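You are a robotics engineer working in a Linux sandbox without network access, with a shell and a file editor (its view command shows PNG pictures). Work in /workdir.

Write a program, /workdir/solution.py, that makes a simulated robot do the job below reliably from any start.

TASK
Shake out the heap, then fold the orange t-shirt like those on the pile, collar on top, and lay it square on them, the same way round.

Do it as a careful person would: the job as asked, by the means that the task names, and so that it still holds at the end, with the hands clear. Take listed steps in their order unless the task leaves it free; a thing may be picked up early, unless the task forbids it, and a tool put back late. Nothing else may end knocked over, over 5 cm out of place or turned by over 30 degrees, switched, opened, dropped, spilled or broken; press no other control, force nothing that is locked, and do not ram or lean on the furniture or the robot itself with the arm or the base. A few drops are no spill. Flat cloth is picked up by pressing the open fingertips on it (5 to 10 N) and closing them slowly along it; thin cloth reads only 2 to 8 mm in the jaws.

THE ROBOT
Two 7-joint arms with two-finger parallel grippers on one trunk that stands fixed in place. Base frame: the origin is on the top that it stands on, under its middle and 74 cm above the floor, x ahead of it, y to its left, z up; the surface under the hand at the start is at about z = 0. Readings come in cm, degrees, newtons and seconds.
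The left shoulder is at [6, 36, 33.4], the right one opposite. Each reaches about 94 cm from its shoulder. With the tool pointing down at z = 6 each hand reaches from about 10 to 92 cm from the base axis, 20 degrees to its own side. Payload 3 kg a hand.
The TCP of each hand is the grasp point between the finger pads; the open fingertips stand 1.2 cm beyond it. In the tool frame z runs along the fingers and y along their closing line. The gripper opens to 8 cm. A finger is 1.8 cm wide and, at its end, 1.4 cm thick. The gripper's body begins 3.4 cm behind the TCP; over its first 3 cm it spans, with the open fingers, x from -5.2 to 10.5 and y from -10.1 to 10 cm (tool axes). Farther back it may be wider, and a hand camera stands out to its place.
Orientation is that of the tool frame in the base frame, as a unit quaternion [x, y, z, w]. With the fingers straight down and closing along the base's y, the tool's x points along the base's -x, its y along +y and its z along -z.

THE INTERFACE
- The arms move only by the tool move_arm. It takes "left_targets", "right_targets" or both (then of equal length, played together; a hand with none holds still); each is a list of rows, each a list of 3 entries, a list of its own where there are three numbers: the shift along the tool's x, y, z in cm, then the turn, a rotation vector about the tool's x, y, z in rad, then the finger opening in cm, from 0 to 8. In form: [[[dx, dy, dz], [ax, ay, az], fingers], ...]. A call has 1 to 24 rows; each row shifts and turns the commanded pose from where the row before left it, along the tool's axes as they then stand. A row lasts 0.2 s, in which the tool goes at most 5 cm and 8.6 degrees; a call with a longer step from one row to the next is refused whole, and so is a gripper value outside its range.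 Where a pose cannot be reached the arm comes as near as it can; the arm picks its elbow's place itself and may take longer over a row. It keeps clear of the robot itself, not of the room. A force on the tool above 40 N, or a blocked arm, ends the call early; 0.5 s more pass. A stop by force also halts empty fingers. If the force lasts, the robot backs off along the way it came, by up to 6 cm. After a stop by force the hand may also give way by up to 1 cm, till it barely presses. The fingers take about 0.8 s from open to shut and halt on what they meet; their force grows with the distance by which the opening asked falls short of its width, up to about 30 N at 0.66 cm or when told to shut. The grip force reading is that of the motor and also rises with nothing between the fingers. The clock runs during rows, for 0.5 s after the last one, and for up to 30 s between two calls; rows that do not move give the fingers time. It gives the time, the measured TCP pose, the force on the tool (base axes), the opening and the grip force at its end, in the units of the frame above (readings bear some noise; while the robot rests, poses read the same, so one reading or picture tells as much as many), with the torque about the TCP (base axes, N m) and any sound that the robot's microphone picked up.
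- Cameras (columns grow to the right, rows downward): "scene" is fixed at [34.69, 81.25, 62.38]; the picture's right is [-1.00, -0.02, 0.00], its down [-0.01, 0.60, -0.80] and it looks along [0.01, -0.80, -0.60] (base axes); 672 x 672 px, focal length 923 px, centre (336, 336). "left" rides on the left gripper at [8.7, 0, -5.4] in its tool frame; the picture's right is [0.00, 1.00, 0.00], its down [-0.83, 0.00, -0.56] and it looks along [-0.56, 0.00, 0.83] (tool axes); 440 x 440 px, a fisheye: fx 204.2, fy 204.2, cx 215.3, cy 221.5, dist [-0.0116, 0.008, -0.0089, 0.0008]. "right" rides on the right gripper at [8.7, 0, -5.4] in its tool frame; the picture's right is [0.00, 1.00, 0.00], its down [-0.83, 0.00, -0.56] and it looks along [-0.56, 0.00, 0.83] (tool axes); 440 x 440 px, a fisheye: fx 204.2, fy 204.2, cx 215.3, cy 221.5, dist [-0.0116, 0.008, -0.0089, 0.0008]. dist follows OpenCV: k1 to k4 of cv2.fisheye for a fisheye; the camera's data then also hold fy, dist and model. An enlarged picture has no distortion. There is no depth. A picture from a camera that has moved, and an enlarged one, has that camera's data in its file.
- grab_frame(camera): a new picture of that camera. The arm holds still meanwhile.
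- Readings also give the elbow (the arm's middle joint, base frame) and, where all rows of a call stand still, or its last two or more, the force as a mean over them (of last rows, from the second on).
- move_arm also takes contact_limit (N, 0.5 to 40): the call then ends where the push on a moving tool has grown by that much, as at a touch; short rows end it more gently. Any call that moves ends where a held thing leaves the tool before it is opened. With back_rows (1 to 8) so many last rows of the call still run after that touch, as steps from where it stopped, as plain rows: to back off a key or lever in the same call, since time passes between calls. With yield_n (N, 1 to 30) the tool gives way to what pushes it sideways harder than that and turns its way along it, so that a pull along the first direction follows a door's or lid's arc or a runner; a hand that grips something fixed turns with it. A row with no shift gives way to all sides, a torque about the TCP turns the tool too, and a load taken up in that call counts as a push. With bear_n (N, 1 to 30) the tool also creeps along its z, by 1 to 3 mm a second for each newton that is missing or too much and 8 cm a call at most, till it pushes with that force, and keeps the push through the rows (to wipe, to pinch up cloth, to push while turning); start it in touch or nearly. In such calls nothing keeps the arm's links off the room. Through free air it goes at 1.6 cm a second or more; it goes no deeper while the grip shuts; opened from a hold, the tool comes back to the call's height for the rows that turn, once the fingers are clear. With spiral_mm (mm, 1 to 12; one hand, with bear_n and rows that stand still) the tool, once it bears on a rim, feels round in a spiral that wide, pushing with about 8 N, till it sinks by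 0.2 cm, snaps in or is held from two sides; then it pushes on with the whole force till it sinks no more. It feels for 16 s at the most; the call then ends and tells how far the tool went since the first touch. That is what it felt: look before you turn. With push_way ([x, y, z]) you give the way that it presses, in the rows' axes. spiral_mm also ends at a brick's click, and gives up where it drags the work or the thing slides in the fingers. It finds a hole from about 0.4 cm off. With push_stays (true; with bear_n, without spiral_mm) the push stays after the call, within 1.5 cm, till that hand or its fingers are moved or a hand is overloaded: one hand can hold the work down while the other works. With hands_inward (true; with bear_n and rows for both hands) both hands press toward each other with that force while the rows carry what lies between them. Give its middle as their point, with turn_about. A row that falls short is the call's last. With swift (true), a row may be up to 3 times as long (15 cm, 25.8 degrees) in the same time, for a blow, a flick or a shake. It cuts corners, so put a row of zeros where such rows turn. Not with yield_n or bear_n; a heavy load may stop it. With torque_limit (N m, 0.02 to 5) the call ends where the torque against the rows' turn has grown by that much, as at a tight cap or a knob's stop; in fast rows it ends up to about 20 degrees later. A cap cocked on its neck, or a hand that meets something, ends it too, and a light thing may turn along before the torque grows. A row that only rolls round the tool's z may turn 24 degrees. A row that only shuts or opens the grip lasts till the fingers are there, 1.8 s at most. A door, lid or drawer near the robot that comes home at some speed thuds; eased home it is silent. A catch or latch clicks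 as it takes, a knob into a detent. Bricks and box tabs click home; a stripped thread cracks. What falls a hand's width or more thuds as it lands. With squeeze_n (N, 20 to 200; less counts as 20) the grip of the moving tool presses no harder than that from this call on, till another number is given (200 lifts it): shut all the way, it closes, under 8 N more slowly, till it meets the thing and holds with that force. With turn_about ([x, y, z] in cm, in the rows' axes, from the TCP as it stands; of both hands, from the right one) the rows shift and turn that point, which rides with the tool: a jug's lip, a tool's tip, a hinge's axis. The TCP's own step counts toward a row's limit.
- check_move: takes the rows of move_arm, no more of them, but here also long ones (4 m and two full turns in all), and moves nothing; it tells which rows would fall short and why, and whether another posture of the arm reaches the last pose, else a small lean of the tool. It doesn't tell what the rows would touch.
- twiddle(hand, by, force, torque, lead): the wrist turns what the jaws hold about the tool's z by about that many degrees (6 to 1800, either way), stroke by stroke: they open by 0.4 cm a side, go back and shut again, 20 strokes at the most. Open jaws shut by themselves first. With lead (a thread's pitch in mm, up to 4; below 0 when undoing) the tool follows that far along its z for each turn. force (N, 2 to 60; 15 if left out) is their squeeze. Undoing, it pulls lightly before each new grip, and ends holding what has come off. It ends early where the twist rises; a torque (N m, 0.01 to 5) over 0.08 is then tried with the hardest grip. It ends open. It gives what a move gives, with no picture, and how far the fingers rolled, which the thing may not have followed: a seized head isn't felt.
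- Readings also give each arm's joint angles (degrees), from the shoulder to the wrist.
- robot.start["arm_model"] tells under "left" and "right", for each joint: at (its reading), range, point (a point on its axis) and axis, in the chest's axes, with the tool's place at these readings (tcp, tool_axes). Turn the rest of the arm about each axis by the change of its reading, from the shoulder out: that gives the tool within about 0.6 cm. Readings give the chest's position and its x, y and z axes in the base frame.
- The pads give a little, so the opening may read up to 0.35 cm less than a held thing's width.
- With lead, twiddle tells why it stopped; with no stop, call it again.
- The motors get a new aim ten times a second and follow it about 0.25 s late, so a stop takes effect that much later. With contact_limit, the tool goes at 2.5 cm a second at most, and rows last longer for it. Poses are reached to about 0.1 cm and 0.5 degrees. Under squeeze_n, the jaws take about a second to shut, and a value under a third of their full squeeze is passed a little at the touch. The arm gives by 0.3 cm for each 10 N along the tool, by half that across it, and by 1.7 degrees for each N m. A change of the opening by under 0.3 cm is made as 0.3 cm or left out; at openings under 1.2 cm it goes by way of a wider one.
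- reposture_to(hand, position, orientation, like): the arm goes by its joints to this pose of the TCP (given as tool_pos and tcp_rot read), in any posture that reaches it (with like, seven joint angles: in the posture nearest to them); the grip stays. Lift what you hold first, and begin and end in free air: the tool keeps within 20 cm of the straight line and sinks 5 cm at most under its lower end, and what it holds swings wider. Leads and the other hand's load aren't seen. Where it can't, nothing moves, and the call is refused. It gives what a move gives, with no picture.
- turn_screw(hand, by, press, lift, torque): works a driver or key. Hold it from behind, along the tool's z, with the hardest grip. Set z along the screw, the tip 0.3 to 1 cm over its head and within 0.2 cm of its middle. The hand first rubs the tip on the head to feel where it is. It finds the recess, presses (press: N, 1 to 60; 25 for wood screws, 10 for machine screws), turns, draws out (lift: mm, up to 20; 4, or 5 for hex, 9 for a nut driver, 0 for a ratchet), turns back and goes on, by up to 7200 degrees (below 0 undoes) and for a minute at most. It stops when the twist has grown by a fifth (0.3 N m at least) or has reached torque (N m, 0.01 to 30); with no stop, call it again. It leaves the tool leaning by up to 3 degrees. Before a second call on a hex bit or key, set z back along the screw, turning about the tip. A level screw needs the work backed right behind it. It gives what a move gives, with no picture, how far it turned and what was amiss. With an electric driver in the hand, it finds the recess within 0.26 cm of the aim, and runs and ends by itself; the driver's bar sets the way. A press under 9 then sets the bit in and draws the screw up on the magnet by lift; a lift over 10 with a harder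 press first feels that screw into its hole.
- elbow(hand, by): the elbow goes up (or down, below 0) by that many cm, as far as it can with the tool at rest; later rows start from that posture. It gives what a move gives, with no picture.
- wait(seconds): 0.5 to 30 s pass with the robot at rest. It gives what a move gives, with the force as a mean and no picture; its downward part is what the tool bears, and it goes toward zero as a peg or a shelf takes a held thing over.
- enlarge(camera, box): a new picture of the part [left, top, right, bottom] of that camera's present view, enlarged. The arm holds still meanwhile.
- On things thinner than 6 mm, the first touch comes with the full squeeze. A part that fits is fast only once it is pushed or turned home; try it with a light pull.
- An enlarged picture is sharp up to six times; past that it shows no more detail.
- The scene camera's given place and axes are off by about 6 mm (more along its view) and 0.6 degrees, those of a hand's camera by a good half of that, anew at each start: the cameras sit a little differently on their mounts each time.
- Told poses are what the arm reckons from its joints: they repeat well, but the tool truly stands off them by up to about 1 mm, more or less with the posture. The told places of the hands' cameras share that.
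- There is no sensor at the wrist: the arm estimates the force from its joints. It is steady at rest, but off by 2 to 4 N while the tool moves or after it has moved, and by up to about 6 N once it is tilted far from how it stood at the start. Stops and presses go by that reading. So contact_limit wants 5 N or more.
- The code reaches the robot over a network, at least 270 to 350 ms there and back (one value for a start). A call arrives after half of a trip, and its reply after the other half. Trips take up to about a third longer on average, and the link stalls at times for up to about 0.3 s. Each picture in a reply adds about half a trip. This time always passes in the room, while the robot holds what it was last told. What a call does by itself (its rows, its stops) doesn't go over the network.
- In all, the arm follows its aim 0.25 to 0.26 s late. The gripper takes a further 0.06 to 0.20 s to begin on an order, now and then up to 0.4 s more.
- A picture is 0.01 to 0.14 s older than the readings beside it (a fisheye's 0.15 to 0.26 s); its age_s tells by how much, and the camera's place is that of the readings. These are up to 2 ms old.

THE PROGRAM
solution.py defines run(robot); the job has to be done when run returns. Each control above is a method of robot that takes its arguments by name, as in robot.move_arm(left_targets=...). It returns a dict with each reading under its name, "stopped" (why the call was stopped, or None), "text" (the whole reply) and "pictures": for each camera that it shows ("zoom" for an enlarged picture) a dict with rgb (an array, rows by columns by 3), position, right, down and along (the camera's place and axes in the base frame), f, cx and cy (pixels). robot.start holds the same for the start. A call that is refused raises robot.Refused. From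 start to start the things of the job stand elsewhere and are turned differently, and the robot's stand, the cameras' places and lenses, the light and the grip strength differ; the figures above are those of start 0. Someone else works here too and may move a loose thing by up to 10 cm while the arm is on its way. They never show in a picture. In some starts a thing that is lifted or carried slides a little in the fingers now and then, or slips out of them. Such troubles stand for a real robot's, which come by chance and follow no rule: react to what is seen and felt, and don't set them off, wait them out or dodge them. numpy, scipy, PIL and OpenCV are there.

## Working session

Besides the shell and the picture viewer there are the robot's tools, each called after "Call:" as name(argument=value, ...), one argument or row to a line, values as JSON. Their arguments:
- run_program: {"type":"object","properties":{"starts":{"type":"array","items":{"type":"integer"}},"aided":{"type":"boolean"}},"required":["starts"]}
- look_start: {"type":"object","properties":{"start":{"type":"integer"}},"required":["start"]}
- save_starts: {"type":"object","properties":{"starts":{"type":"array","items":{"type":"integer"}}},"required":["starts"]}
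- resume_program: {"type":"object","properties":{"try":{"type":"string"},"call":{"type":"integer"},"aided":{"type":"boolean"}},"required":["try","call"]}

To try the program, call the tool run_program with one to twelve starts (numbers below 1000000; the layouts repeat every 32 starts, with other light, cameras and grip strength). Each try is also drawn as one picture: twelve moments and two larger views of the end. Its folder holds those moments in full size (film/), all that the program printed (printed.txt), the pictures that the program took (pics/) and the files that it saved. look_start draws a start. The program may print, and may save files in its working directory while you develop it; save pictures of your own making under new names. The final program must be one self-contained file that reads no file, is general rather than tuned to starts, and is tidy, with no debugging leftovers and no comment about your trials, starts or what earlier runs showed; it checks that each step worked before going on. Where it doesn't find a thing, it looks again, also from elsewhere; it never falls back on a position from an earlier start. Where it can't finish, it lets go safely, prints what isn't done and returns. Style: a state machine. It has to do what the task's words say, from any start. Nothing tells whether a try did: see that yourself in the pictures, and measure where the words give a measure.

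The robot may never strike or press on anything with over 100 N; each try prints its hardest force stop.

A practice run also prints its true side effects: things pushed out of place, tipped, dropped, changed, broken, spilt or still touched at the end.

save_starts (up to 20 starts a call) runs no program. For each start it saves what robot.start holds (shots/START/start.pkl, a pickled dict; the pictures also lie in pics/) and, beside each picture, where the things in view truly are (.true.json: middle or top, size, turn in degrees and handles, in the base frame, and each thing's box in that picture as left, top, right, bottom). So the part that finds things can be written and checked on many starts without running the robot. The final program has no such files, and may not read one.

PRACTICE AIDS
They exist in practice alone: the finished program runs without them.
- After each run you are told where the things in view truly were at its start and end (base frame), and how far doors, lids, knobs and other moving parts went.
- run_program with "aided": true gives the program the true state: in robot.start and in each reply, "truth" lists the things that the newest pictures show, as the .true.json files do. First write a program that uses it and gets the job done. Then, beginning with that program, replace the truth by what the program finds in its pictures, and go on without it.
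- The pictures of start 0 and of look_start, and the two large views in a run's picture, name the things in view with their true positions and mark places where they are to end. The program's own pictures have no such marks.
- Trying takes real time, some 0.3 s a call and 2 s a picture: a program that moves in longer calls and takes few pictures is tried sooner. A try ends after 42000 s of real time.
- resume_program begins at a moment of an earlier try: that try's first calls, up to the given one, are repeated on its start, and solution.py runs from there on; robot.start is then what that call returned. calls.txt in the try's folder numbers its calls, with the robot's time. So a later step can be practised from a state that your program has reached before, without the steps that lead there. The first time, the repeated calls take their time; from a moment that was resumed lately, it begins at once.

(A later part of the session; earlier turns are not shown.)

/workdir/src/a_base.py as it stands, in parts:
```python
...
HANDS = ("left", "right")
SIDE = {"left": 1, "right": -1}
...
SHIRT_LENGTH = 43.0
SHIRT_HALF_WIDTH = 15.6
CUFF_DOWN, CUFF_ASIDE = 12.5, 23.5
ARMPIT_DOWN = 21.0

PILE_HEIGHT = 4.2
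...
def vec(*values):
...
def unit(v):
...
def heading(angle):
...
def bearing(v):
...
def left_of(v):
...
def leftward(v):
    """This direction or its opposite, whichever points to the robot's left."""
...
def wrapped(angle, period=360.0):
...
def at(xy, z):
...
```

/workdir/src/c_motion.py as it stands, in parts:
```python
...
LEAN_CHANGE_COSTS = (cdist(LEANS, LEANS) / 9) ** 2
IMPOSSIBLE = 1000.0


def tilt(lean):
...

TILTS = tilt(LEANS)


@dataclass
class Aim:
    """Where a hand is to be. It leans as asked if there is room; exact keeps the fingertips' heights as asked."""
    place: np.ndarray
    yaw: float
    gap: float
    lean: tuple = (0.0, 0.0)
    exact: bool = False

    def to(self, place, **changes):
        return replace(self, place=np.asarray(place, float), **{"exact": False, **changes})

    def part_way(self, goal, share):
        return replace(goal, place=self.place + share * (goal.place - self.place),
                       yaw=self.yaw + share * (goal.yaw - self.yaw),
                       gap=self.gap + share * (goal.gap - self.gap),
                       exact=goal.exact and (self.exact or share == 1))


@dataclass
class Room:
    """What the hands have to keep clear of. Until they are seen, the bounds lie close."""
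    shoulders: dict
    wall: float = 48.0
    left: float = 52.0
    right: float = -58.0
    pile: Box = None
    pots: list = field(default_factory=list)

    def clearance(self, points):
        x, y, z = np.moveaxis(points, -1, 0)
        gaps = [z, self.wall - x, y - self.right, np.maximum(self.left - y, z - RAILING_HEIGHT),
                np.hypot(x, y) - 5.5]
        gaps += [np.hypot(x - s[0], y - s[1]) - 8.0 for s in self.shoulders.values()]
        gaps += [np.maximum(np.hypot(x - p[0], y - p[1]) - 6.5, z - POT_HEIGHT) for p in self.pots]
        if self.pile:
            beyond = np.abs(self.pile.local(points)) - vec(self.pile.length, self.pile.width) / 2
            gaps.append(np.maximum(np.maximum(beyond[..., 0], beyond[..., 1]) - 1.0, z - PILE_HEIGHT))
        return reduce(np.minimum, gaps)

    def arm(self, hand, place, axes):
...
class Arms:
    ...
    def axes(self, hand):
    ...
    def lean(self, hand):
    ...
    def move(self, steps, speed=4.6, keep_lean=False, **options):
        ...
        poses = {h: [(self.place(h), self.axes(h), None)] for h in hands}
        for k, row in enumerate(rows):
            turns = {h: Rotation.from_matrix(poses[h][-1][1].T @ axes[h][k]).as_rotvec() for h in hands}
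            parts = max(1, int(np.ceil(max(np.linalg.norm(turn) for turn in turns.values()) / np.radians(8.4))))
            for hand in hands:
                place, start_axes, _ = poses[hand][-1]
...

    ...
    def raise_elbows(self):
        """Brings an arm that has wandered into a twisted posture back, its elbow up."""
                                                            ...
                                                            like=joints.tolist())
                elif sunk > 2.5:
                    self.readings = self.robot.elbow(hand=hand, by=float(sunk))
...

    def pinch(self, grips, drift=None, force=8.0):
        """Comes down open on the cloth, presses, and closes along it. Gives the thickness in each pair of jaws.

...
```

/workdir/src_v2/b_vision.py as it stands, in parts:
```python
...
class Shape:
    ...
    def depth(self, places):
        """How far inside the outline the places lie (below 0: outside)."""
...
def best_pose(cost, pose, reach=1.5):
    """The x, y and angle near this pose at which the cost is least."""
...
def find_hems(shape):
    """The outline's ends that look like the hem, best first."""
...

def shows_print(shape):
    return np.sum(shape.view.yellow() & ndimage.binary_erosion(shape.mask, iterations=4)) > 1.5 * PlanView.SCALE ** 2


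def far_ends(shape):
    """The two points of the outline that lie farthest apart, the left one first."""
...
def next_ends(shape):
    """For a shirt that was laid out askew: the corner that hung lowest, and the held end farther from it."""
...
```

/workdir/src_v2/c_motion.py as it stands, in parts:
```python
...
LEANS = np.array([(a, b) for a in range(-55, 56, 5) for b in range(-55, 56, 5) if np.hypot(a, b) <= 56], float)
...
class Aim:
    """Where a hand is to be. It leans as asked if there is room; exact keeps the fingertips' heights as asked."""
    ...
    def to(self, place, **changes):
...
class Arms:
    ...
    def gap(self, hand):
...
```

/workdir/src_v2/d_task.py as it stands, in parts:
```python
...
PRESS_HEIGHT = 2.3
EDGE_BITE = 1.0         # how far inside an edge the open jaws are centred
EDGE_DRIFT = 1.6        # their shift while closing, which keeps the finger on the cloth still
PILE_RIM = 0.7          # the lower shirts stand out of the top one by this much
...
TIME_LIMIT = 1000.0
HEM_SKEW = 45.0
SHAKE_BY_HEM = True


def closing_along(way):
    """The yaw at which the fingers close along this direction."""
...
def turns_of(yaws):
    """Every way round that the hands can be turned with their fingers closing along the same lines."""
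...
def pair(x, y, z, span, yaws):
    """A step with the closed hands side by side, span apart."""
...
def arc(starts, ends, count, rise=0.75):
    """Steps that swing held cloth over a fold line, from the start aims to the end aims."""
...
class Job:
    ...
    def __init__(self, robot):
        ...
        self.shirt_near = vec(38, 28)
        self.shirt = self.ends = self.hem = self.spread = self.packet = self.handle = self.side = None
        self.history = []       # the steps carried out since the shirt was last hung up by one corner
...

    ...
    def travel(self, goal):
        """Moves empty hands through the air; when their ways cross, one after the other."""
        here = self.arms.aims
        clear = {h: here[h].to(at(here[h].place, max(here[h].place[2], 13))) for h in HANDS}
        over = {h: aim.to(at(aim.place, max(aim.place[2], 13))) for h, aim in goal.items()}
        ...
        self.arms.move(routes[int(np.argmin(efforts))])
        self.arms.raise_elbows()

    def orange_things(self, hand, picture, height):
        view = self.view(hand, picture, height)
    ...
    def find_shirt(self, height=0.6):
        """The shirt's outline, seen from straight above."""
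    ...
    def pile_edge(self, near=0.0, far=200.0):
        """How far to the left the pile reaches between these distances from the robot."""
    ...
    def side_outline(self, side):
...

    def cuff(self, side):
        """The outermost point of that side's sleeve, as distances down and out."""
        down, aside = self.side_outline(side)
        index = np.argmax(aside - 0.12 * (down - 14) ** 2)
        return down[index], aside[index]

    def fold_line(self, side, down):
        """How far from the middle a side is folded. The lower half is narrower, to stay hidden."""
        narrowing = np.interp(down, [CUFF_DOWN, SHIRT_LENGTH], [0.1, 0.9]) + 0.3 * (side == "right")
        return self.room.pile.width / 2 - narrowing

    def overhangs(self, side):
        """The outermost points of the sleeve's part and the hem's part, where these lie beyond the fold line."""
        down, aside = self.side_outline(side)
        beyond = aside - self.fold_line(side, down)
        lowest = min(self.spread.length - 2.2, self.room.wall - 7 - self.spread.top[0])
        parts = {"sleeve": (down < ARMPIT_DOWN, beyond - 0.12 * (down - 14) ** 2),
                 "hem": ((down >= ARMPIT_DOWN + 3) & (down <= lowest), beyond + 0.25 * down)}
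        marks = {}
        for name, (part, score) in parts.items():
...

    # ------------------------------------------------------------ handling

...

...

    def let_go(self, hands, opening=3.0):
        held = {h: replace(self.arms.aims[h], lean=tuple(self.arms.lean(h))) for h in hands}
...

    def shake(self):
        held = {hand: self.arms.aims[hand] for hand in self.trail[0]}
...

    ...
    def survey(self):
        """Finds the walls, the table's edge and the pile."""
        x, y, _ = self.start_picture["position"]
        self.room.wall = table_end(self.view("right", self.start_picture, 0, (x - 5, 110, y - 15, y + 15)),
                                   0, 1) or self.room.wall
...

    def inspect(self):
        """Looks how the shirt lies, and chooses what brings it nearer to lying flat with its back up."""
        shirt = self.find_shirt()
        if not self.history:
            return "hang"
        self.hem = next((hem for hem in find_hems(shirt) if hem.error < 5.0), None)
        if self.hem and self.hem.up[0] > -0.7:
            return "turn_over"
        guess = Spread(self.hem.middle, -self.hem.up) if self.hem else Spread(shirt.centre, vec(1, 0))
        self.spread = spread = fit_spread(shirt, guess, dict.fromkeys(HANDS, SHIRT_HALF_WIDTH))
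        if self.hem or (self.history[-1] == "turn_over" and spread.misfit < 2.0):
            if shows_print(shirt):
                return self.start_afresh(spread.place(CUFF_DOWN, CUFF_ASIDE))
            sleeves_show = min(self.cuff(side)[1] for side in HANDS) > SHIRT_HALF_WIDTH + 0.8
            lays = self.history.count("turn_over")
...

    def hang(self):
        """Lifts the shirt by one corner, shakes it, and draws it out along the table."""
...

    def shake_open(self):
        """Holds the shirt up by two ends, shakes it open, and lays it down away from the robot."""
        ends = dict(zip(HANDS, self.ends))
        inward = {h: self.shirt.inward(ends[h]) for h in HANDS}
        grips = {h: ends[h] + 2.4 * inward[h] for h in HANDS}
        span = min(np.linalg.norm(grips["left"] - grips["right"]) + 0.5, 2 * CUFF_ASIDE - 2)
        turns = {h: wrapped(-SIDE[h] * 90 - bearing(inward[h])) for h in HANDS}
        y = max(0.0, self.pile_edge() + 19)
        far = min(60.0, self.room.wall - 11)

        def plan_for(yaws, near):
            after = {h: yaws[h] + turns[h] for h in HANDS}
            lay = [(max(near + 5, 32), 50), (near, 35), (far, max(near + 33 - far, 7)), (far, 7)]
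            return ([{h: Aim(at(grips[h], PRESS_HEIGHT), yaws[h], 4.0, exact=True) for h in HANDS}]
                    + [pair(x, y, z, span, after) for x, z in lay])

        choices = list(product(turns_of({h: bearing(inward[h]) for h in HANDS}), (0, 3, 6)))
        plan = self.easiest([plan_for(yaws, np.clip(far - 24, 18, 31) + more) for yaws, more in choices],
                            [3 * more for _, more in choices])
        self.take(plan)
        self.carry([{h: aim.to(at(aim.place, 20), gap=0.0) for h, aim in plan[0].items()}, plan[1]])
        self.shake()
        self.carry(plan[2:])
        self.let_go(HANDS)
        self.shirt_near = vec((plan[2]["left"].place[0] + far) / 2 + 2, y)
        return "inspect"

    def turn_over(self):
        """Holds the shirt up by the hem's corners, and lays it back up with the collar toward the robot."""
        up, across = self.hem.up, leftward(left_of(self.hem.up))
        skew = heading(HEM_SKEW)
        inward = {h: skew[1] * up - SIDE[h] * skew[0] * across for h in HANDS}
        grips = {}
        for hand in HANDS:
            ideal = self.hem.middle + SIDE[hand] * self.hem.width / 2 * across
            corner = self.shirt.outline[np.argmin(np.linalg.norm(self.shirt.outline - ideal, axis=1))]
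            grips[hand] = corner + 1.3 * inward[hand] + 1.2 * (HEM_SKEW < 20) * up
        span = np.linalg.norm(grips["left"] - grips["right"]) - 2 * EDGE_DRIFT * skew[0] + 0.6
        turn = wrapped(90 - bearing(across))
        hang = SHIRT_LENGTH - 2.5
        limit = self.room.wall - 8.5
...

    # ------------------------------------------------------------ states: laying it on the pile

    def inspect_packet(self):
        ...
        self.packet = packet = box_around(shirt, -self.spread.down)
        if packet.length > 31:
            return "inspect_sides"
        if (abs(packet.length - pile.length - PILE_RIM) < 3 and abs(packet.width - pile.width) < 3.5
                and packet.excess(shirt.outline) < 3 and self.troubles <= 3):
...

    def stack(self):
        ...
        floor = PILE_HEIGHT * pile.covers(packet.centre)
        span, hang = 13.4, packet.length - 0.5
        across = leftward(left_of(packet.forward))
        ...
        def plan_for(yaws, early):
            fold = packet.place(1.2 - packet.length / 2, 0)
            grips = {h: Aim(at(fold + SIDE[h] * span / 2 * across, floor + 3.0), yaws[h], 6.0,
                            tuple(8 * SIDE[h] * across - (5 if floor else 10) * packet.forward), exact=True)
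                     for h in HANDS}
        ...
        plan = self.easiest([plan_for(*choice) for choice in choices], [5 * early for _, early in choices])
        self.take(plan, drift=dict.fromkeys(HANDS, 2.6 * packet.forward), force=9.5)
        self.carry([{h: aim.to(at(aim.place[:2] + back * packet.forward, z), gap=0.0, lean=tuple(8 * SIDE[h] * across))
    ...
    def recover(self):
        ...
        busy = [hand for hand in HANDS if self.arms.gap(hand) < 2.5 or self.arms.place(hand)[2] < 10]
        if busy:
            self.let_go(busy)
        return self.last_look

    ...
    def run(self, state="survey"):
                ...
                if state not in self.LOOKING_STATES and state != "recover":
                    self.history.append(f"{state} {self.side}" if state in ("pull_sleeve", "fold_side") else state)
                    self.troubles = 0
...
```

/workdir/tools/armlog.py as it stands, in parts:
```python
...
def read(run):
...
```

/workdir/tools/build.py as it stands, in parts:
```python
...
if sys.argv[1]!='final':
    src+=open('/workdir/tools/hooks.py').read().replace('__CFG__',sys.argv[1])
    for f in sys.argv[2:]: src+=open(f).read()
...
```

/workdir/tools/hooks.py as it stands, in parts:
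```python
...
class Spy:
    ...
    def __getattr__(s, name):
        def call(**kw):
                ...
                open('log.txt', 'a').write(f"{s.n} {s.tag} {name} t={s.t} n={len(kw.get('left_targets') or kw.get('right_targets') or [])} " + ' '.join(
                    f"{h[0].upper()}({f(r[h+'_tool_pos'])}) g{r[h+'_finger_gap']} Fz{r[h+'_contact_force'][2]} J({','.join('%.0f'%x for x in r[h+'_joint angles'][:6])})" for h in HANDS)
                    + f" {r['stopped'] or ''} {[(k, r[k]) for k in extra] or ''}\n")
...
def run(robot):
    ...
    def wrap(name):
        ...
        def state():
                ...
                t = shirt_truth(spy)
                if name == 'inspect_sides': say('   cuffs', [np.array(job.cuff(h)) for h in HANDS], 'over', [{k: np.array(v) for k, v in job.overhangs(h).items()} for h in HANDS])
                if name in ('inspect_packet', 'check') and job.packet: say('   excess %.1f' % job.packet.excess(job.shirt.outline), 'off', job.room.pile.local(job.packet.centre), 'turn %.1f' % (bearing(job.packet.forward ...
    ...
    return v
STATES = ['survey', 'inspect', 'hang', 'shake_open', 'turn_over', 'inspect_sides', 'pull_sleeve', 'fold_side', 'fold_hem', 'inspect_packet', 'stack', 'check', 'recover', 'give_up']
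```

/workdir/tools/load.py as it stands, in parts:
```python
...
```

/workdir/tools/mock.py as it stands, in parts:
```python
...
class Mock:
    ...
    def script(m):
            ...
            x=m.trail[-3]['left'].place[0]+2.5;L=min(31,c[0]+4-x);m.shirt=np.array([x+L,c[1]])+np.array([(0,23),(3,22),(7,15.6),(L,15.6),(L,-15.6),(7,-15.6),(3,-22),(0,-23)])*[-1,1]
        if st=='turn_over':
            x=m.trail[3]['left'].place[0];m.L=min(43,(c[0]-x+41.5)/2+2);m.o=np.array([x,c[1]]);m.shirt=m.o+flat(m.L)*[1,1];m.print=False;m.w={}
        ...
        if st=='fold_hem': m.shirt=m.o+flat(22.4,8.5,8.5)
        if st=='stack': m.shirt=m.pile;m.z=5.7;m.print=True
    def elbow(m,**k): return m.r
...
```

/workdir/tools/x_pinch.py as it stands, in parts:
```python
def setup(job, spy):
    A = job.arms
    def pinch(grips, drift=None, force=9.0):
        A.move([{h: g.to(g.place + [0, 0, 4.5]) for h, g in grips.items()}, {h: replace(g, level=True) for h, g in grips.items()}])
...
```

View /workdir/viz/a.png

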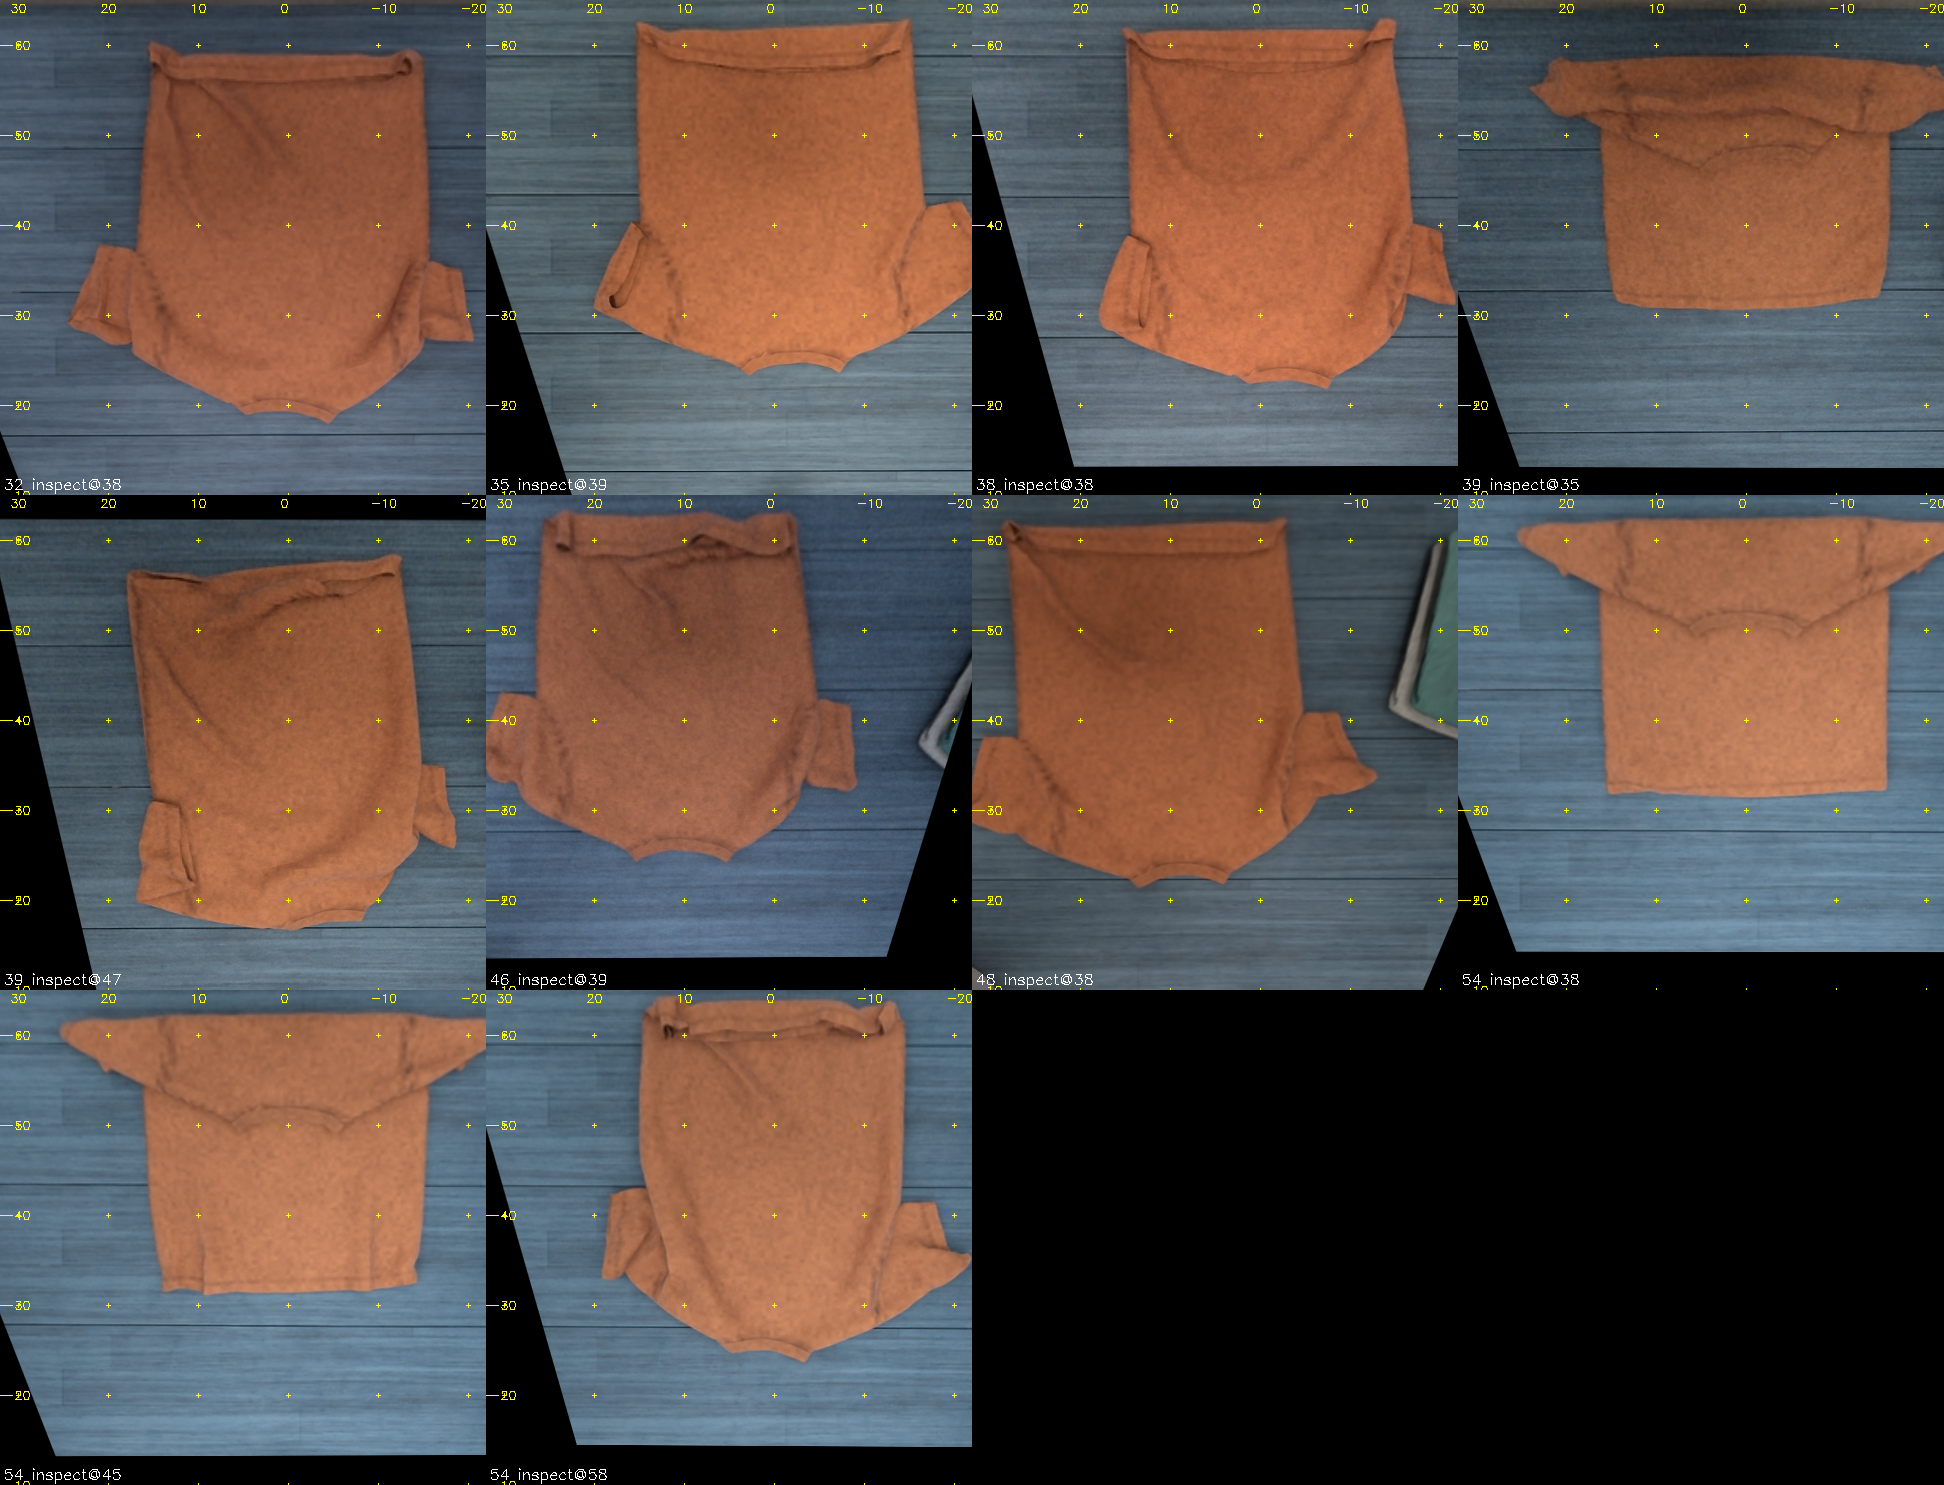

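```bash
cd /workdir; python3 - <<'EOF'
import re
def sub(path, old, new, count=1):
    s=open(path).read(); assert s.count(old)>=1, (path, old); assert count!=1 or s.count(old)==1, (path, old, s.count(old)); open(path,'w').write(s.replace(old,new))
def between(path, a, b, new):
    s=open(path).read(); i=s.index(a); j=s.index(b,i) if b else len(s); open(path,'w').write(s[:i]+new+s[j:])
A,B,C,D=['src/%s.py'%n for n in('a_base','b_vision','c_motion','d_task')]
sub(A,'''CUFF_DOWN, CUFF_ASIDE = 12.5, 23.5
ARMPIT_DOWN = 21.0
''','''CUFF_DOWN, CUFF_ASIDE = 14.5, 22.2
''')
between(B,'@dataclass\nclass Spread:','def shows_print','''@dataclass
class Spread:
    """The shirt lying back up and folded across: the middle between its collar's points, and the way to the fold."""
    top: np.ndarray
    down: np.ndarray
    length: float
    misfit: float = 0.0

    def place(self, down, aside):
        return self.top + np.multiply.outer(down, self.down) + np.multiply.outer(aside, left_of(self.down))

    def local(self, places):
        return ((np.asarray(places) - self.top) @ np.stack([self.down, left_of(self.down)], 1)).T


def fit_spread(shape, guess, half_widths):
    """Fits the neckline and the cross fold, given how far each side reaches from the middle."""
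    fold = np.arange(3 - half_widths["right"], half_widths["left"] - 2.9, 0.5)
    neck = np.arange(-7, 7.1, 0.4)
    neckline = np.interp(np.abs(neck), [0, 3, 5, 6, 13.5], [0.8, 0.55, 0.0, 0.7, 4.3])

    def spread(values):
        found = Spread(values[:2], heading(values[2]), 0.0)
        down, aside = found.local(shape.outline)
        far = down[(np.abs(aside) < 6) & (down > down.mean())]
        return replace(found, length=float(np.median(far))) if len(far) else found

    def misses(values):
        found = spread(values)
        return np.abs(shape.depth(found.place(np.r_[neckline, 0 * fold + found.length], np.r_[neck, fold])))

    def cost(values):
        return np.log1p((misses(values) / 0.6) ** 2).sum()

    first = guess.local(shape.outline)[0].min()
    values = min((best_pose(cost, [*guess.place(first, aside), bearing(guess.down)]) for aside in (-4, 0, 4)), key=cost)
    return replace(spread(values), misfit=float(np.percentile(misses(values), 92)))


''')
# ---- motion
sub(C,'''TILTS = tilt(LEANS)
''','''TILTS = tilt(LEANS)


def fingertip_drop(axes, gap):
    """How much lower the lowest fingertip reaches with these tool axes than with upright ones."""
    return float(np.abs(axes[2]) @ [0.9, gap / 2 + 1.4, 1.2]) - 1.2
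''')
sub(C,'''"""Where a hand is to be. It leans as asked if there is room; exact keeps the fingertips' heights as asked."""''',
 '''"""Where a hand is to be. It leans as asked if there is room.

    With exact, the fingertips keep the heights asked: the lower one as that of upright jaws at this place.
    """''')
sub(C,'''        for k, row in enumerate(rows):
            turns =''','''        for k, row in enumerate(rows):
            row.update({h: row[h].to(row[h].place + [0, 0, fingertip_drop(axes[h][k], row[h].gap)])
                        for h in hands if row[h].exact})
            turns =''')
sub(C,"elif sunk > 2.5:","elif sunk > 1.3:")
between(C,"    def pinch(self",None,'''    def pinch(self, grips, drift=None, force=7.0):
        """Comes down open on the cloth, presses, and closes along it. Gives the thickness in each pair of jaws.

        drift shifts a hand while it closes, so that one finger moves less than the other.
        """
        self.move([{**{h: grip.to(grip.place + [0, 0, height], exact=height < 2) for h, grip in grips.items()},
                    "rows": rows} for height, rows in ((4.5, 1), (1.4, 1), (0, 2))])
        pressed = {h: self.aims[h] for h in grips}
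        closing = [{h: replace(aim, gap=0.0) for h, aim in pressed.items()}]
        if drift:
            closing = [{**{h: aim.to(aim.place + at(share * drift[h], rise), gap=aim.gap * (1 - share))
                           for h, aim in pressed.items()}, "rows": rows}
                       for share, rise, rows in ((0.7, 0, 4), (1, PINCH_RISE, 2))]
        try:
            self.move([{**pressed, "rows": 7}, *closing], keep_lean=True, bear_n=force)
        except Trouble:
            if max(self.gap(hand) for hand in grips) > 1.3:
                raise
        return {hand: self.gap(hand) for hand in grips}
''')
sub(C,"IMPOSSIBLE = 1000.0\n","IMPOSSIBLE = 1000.0\nPINCH_RISE = 0.5\n")
# ---- task
sub(D,'''HEM_SKEW = 45.0
SHAKE_BY_HEM = True
''','''SHORT_SLEEVE = 2.0      # a cuff that lies this much nearer the middle than a smooth one is drawn out
WIPE = 3.0
''')
sub(D,"self.shirt = self.ends = self.hem = self.spread = self.packet = self.handle = self.side = None",
      "self.shirt = self.ends = self.hem = self.spread = self.packet = self.handle = self.side = self.flap = None")
sub(D,'''        here = self.arms.aims
        clear =''','''        self.arms.raise_elbows()
        here = self.arms.aims
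        clear =''')
between(D,"    def cuff(self, side):","    # ------------------------------------------------------------ handling",'''    def cuff(self, side):
        """The middle of that side's cuff, or whatever edge lies there, as distances down and out."""
        down, aside = self.side_outline(side)
        index = np.argmax(aside - 0.6 * (down - CUFF_DOWN - 0.5) ** 2)
        return down[index], aside[index]

    def fold_line(self, side):
        """How far from the middle a side is folded."""
        return self.room.pile.width / 2 - 0.1 - 0.3 * (side == "right")

    def overhang(self, side):
        """The point of a side that lies farthest out, if that is well beyond the fold line."""
        down, aside = self.side_outline(side)
        index = np.argmax(aside)
        if aside[index] > self.fold_line(side) + 2.0:
            return np.median(down[aside > aside[index] - 0.5]), aside[index]
        return None

''')
between(D,"    def let_go(self","    def shake(self)",'''    def let_go(self, hands, opening=3.0, wipe=None):
        """Opens and lifts the hands; on the way they may wipe the pinched ridge flat."""
        held = {h: replace(self.arms.aims[h], lean=tuple(self.arms.lean(h))) for h in hands}
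        wipe = wipe or dict.fromkeys(hands, vec(0, 0))
        self.trail = []
        self.arms.move([{**{h: aim.to(aim.place + at(share * wipe[h], rise), gap=opening) for h, aim in held.items()},
                         "rows": rows} for share, rise, rows in ((0, 0.2, 3), (1, 0.5, 2), (1, 5, 2))]
                       + [{h: aim.to(aim.place + [0, 2 * SIDE[h], 10], gap=opening) for h, aim in held.items()}])

''')
sub(D,'''        """Finds the walls, the table's edge and the pile."""
''','''        """Finds the walls, the table's edge and the pile."""
        self.arms.move([{h: aim.to(at(aim.place, 38)) for h, aim in self.arms.aims.items()}], keep_lean=True)
''')
between(D,"    def inspect(self):","    def hang(self):",'''    def inspect(self):
        """Looks how the shirt lies, and chooses what brings it nearer to lying open."""
        shirt = self.find_shirt()
        if not self.history:
            return "hang"
        self.hem = next((hem for hem in find_hems(shirt) if hem.error < 5.0), None)
        if self.hem:
            return "fold_across"
        self.ends = far_ends(shirt) if self.history[-1] == "hang" else next_ends(shirt)
        if np.linalg.norm(self.ends[0] - self.ends[1]) > 30 and self.history.count("shake_open") < 4:
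            return "shake_open"
        return self.start_afresh(far_ends(shirt)[0])

''')
between(D,"    def shake_open(self):","    # ------------------------------------------------------------ states: laying",'''    def shake_open(self):
        """Holds the shirt up by two ends, shakes it open, and lays it down away from the robot."""
        ends = dict(zip(HANDS, self.ends))
        inward = {h: self.shirt.inward(ends[h]) for h in HANDS}
        grips = {h: ends[h] + 2.4 * inward[h] for h in HANDS}
        span = min(np.linalg.norm(grips["left"] - grips["right"]) + 0.5, 2 * CUFF_ASIDE + 0.6)
        turns = {h: wrapped(-SIDE[h] * 90 - bearing(inward[h])) for h in HANDS}
        y = max(0.0, self.pile_edge() + 19)
        far = min(60.0, self.room.wall - 11)

        def plan_for(yaws, share, near):
            after = {h: yaws[h] + share * turns[h] for h in HANDS}
            lay = [(max(near + 5, 32), 50), (near, 35), (far, max(near + 33 - far, 7)), (far, 7)]
            return ([{h: Aim(at(grips[h], PRESS_HEIGHT), yaws[h], 4.0, exact=True) for h in HANDS}]
                    + [pair(x, y, z, span, after) for x, z in lay])

        choices = list(product(turns_of({h: bearing(inward[h]) for h in HANDS}), (1, 0.4), (0, 3, 6)))
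        plan = self.easiest([plan_for(yaws, share, np.clip(far - 24, 18, 31) + more) for yaws, share, more in choices],
                            [20 * (1 - share) + 3 * more for _, share, more in choices])
        self.take(plan)
        self.carry([{h: aim.to(at(aim.place, 20), gap=0.0) for h, aim in plan[0].items()}, plan[1]])
        self.shake()
        self.carry(plan[2:])
        self.let_go(HANDS)
        self.shirt_near = vec((plan[2]["left"].place[0] + far) / 2 + 2, y)
        return "inspect"

    # ------------------------------------------------------------ states: folding

    def fold_across(self):
        """Shakes the shirt by the hem's corners, spreads it back up with the collar toward the robot,
        and brings the hem back up to the shoulders."""
        up, across = self.hem.up, leftward(left_of(self.hem.up))
        inward = {h: unit(up - SIDE[h] * across) for h in HANDS}
        grips = {}
        for hand in HANDS:
            ideal = self.hem.middle + SIDE[hand] * self.hem.width / 2 * across
            corner = self.shirt.outline[np.argmin(np.linalg.norm(self.shirt.outline - ideal, axis=1))]
            grips[hand] = corner + 1.3 * inward[hand]
        span = np.linalg.norm(grips["left"] - grips["right"]) - EDGE_DRIFT
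        turn = wrapped(90 - bearing(across))
        hang, length = SHIRT_LENGTH - 2.5, self.room.pile.length + 1.3
        radius = hang - 2.7 - length

        def plan_for(yaws, top):
            after = {h: yaws[h] + turn for h in HANDS}
            y = max(0.0, self.pile_edge() + 19, self.pile_edge(top + 8, top + 22) + 26)
            far = min(top + hang, self.room.wall - 8.5)
            lay = [(32, 54), (top, hang + 4.5), (top + 4, hang - 3.5), (top + 20, hang - 19.5),
                   (far, top + hang - far + 2.6)]
            back = [(top + hang - radius * (1 - cos), 3.2 + 0.75 * radius * sin)
                    for cos, sin in map(heading, np.linspace(20, 180, 9))]
            return ([{h: Aim(at(grips[h], PRESS_HEIGHT), yaws[h], 3.5, exact=True) for h in HANDS}]
                    + [pair(x, y, z, span, after) for x, z in lay + [(x, z) for x, z in back if x < far - 0.5]])

        nearest = np.interp(self.room.wall, [50, 55, 65, 70], [12, 15, 17, 21])
        choices = list(product(turns_of({h: closing_along(inward[h]) for h in HANDS}), (0, 1.5, 3, 5)))
        plan = self.easiest([plan_for(yaws, nearest + more) for yaws, more in choices], [5 * more for _, more in choices])
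        self.take(plan, drift={h: EDGE_DRIFT * inward[h] for h in HANDS})
        self.carry([{h: self.arms.aims[h].to(at(self.arms.place(h)[:2] + 6 * up, 22), gap=0.0) for h in HANDS}, plan[1]])
        self.shake()
        self.carry([plan[2], {**plan[2], "rows": 3}], speed=3.5)
        self.carry(plan[3:6], speed=3.8)
        self.carry(plan[6:], speed=3.5)
        self.let_go(HANDS)
        self.spread = Spread(np.mean([plan[2][h].place[:2] for h in HANDS], 0) + [2.5, 0], vec(1, 0), length)
        self.shirt_near = self.spread.place(length / 2, 0)
        self.left_to_do = "the shirt is not folded or laid on the pile"
        return "inspect_sides"

    def inspect_sides(self):
        """Looks at the shirt folded across, and chooses whether to smooth its sleeves or which side to fold."""
        since_laid = list(takewhile(lambda step: step != "fold_across", self.history[::-1]))
        folds = {side: since_laid.count(f"fold_side {side}") for side in HANDS}
        shirt = self.find_shirt(0.7 + 0.2 * sum(map(bool, folds.values())))
        self.spread = spread = fit_spread(shirt, self.spread, {
            side: self.fold_line(side) if folds[side] else SHIRT_HALF_WIDTH for side in HANDS})
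        shoulder = spread.place(4, -SHIRT_HALF_WIDTH)
        if not any(folds.values()):
            cuffs = {side: self.cuff(side) for side in HANDS}
            if spread.misfit > 2.0 or abs(spread.length - self.room.pile.length - PILE_RIM) > 3.0:
                self.ends = [spread.place(cuffs[side][0], SIDE[side] * cuffs[side][1]) for side in HANDS]
                return "shake_open" if self.history.count("shake_open") < 4 else self.start_afresh(shoulder)
            if min(aside for _, aside in cuffs.values()) < CUFF_ASIDE - SHORT_SLEEVE and not since_laid + [1] * self.troubles:
                return "draw_sleeves"
        if self.troubles > 3:
            return self.start_afresh(shoulder)
        for self.side in HANDS:
            self.flap = self.overhang(self.side) if folds[self.side] else self.cuff(self.side)
            if self.flap and folds[self.side] < 3:
                return "fold_side"
        return "inspect_packet"

    def edge_plans(self, moves, height):
        """Plans for hands that each take a point of a side's edge to a new distance from the middle."""
        spread = self.spread
        return [[{h: Aim(at(spread.place(down, SIDE[side] * (aside - EDGE_BITE)), PRESS_HEIGHT), yaws[h], 3.5, exact=True)
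                  for h, (side, down, aside, _) in moves.items()},
                 {h: Aim(at(spread.place(down, SIDE[side] * goal), height), yaws[h], 0.0)
                  for h, (side, down, _, goal) in moves.items()}]
                for yaws in turns_of(dict.fromkeys(moves, bearing(spread.down)))]

    def draw_sleeves(self):
        """Takes both cuffs, and draws them apart until the cloth between them is taut."""
        cuffs = {side: self.cuff(side) for side in HANDS}
        plan = self.easiest(self.edge_plans({h: (h, down, aside, max(aside, CUFF_ASIDE + 0.5) - EDGE_BITE - EDGE_DRIFT)
                                             for h, (down, aside) in cuffs.items()}, 2.6))
        self.take(plan, drift={h: -EDGE_DRIFT * SIDE[h] * left_of(self.spread.down) for h in HANDS})
        self.carry([{h: self.arms.aims[h].to(at(self.arms.place(h), 2.6), gap=0.0) for h in HANDS}], keep_lean=True)
        with suppress(Trouble):
            self.arms.move(plan[1:], speed=0.45, keep_lean=True, contact_limit=6)
        self.let_go(HANDS)
        return "inspect_sides"

    def fold_side(self):
        """Folds what lies beyond one side's fold line onto the back."""
        (down, aside), line = self.flap, self.fold_line(self.side)
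        inward = -SIDE[self.side] * left_of(self.spread.down)
        move = self.side, down, aside, min(2 * line - (aside - EDGE_BITE - EDGE_DRIFT), line - 3)
        height = 3.0 if self.side == "left" else 3.6
        plan = self.easiest([plan for hand in HANDS for plan in self.edge_plans({hand: move}, height)])
        self.take(plan, drift=dict.fromkeys(plan[0], EDGE_DRIFT * inward))
        self.carry(arc(self.arms.aims, plan[1], 9))
        self.let_go(plan[0], wipe=dict.fromkeys(plan[0], WIPE * inward))
        return "inspect_sides"

''')
sub(D,'''        if packet.length > 31:
            return "inspect_sides"
''','''        self.left_to_do = "the shirt is not laid on the pile"
''')
sub(D,"span, hang = 13.4, packet.length - 0.5","span, hang = 12.0, packet.length - 0.5")
sub(D,"(5 if floor else 10) * packet.forward","(5 if floor else 15) * packet.forward")
sub(D,"at(fold + SIDE[h] * span / 2 * across, floor + 3.0)","at(fold + SIDE[h] * span / 2 * across, floor + PRESS_HEIGHT + 0.2)")
sub(D,"force=9.5)","force=9.0)")
sub(D,'''        if busy:
            self.let_go(busy)''','''        if busy:
            self.arms.move([{h: self.arms.aims[h].to(self.arms.place(h) + [0, 0, 1]) for h in busy}], keep_lean=True)
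            self.let_go(busy)''')
sub(D,'''if state in ("pull_sleeve", "fold_side") else state''','''if state == "fold_side" else state''')
H='tools/hooks.py'
sub(H,"'turn_over', 'inspect_sides', 'pull_sleeve', 'fold_side', 'fold_hem',","'fold_across', 'inspect_sides', 'draw_sleeves', 'fold_side',")
sub(H,"[{k: np.array(v) for k, v in job.overhangs(h).items()} for h in HANDS]","[np.array(job.overhang(h) or []) for h in HANDS]")
sub(H,"Fz{r[h+'_contact_force'][2]}","F({f(r[h+'_contact_force'])})")
M='tools/mock.py'
sub(M,"'turn_over', 'inspect_sides', 'pull_sleeve', 'fold_side', 'fold_hem',","'fold_across', 'inspect_sides', 'draw_sleeves', 'fold_side',")
between(M,"        if st=='turn_over':","        if st=='stack':",'''        if st=='fold_across':
            x=m.trail[3]['left'].place[0];m.L=22.5;m.o=np.array([x+2.5,c[1]]);m.shirt=m.o+flat(m.L)*[1,1];m.print=False;m.w={}
            if PULL: m.shirt[:,1]=np.clip(m.shirt[:,1],c[1]-19.,c[1]+19.)
        if st=='draw_sleeves': m.shirt=m.o+flat(m.L)
        if st=='fold_side': m.w[m.job.side]=8.7;m.shirt=m.o+flat(m.L,m.w.get('left'),m.w.get('right'))
''')
EOF
grep -n "Fz" tools/*.py | head; cd tools; (OMP_NUM_THREADS=1 python3 mock.py $(seq 0 15) > /tmp/m1.txt 2>&1 &  OMP_NUM_THREADS=1 python3 mock.py $(seq 16 31) > /tmp/m2.txt 2>&1; wait); cat /tmp/m1.txt /tmp/m2.txt | cut -c1-330
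```

```text
survey: the left hand has no room for its next move
0 wall 65 ['survey', 'recove'] 2 top 0,0 L 0 rows 2 calls 1 cpu 0 |
survey: the right hand has no room for its next move
1 wall 65 ['survey', 'recove'] 2 top 0,0 L 0 rows 1 calls 1 cpu 0 |
survey: the left hand has no room for its next move
2 wall 65 ['survey', 'recove'] 2 top 0,0 L 0 rows 1 calls 1 cpu 0 |
survey: the right hand has no room for its next move
3 wall 75 ['survey', 'recove'] 2 top 0,0 L 0 rows 1 calls 1 cpu 0 |
survey: the right hand has no room for its next move
4 wall 70 ['survey', 'recove'] 2 top 0,0 L 0 rows 2 calls 1 cpu 0 |
survey: the left hand has no room for its next move
5 wall 65 ['survey', 'recove'] 2 top 0,0 L 0 rows 2 calls 1 cpu 0 |
survey: the left hand has no room for its next move
6 wall 75 ['survey', 'recove'] 2 top 0,0 L 0 rows 3 calls 1 cpu 0 |
survey: the right hand has no room for its next move
7 wall 65 ['survey', 'recove'] 2 top 0,0 L 0 rows 2 calls 1 cpu 0 |
survey: the left hand has no room for its next move
8 wall 70 ['survey', 'recove'] 2 top 0,0 L 0 rows 2 calls 1 cpu 0 |
survey: the left hand has no room for its next move
9 wall 55 ['survey', 'recove'] 2 top 0,0 L 0 rows 3 calls 1 cpu 0 |
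survey: the left hand has no room for its next move
10 wall 60 ['survey', 'recove'] 2 top 0,0 L 0 rows 2 calls 1 cpu 0 |
survey: the left hand has no room for its next move
11 wall 50 ['survey', 'recove'] 2 top 0,0 L 0 rows 3 calls 1 cpu 0 |
survey: the right hand has no room for its next move
12 wall 75 ['survey', 'recove'] 2 top 0,0 L 0 rows 3 calls 1 cpu 0 |
survey: the right hand has no room for its next move
13 wall 65 ['survey', 'recove'] 2 top 0,0 L 0 rows 1 calls 1 cpu 0 |
survey: the right hand has no room for its next move
14 wall 75 ['survey', 'recove'] 2 top 0,0 L 0 rows 2 calls 1 cpu 0 |
survey: the left hand has no room for its next move
15 wall 75 ['survey', 'recove'] 2 top 0,0 L 0 rows 3 calls 1 cpu 0 |
survey: the right hand has no room for its next move
16 wall 70 ['survey', 'recove'] 2 top 0,0 L 0 rows 3 calls 1 cpu 0 |
survey: the right hand has no room for its next move
17 wall 65 ['survey', 'recove'] 2 top 0,0 L 0 rows 1 calls 1 cpu 0 |
survey: the left hand has no room for its next move
18 wall 55 ['survey', 'recove'] 2 top 0,0 L 0 rows 2 calls 1 cpu 0 |
survey: the left hand has no room for its next move
19 wall 65 ['survey', 'recove'] 2 top 0,0 L 0 rows 3 calls 1 cpu 0 |
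survey: the left hand has no room for its next move
20 wall 65 ['survey', 'recove'] 2 top 0,0 L 0 rows 3 calls 1 cpu 0 |
survey: the left hand has no room for its next move
21 wall 65 ['survey', 'recove'] 2 top 0,0 L 0 rows 2 calls 1 cpu 0 |
survey: the right hand has no room for its next move
22 wall 75 ['survey', 'recove'] 2 top 0,0 L 0 rows 2 calls 1 cpu 0 |
survey: the right hand has no room for its next move
23 wall 75 ['survey', 'recove'] 2 top 0,0 L 0 rows 1 calls 1 cpu 0 |
survey: the right hand has no room for its next move
24 wall 75 ['survey', 'recove'] 2 top 0,0 L 0 rows 2 calls 1 cpu 0 |
survey: the left hand has no room for its next move
25 wall 65 ['survey', 'recove'] 2 top 0,0 L 0 rows 3 calls 1 cpu 0 |
survey: the right hand has no room for its next move
26 wall 65 ['survey', 'recove'] 2 top 0,0 L 0 rows 3 calls 1 cpu 0 |
survey: the left hand has no room for its next move
27 wall 75 ['survey', 'recove'] 2 top 0,0 L 0 rows 2 calls 1 cpu 0 |
survey: the right hand has no room for its next move
28 wall 75 ['survey', 'recove'] 2 top 0,0 L 0 rows 3 calls 1 cpu 0 |
survey: the right hand has no room for its next move
29 wall 50 ['survey', 'recove'] 2 top 0,0 L 0 rows 3 calls 1 cpu 0 |
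survey: the right hand has no room for its next move
30 wall 55 ['survey', 'recove'] 2 top 0,0 L 0 rows 3 calls 1 cpu 0 |
survey: the right hand has no room for its next move
31 wall 75 ['survey', 'recove'] 2 top 0,0 L 0 rows 2 calls 1 cpu 0 |
```

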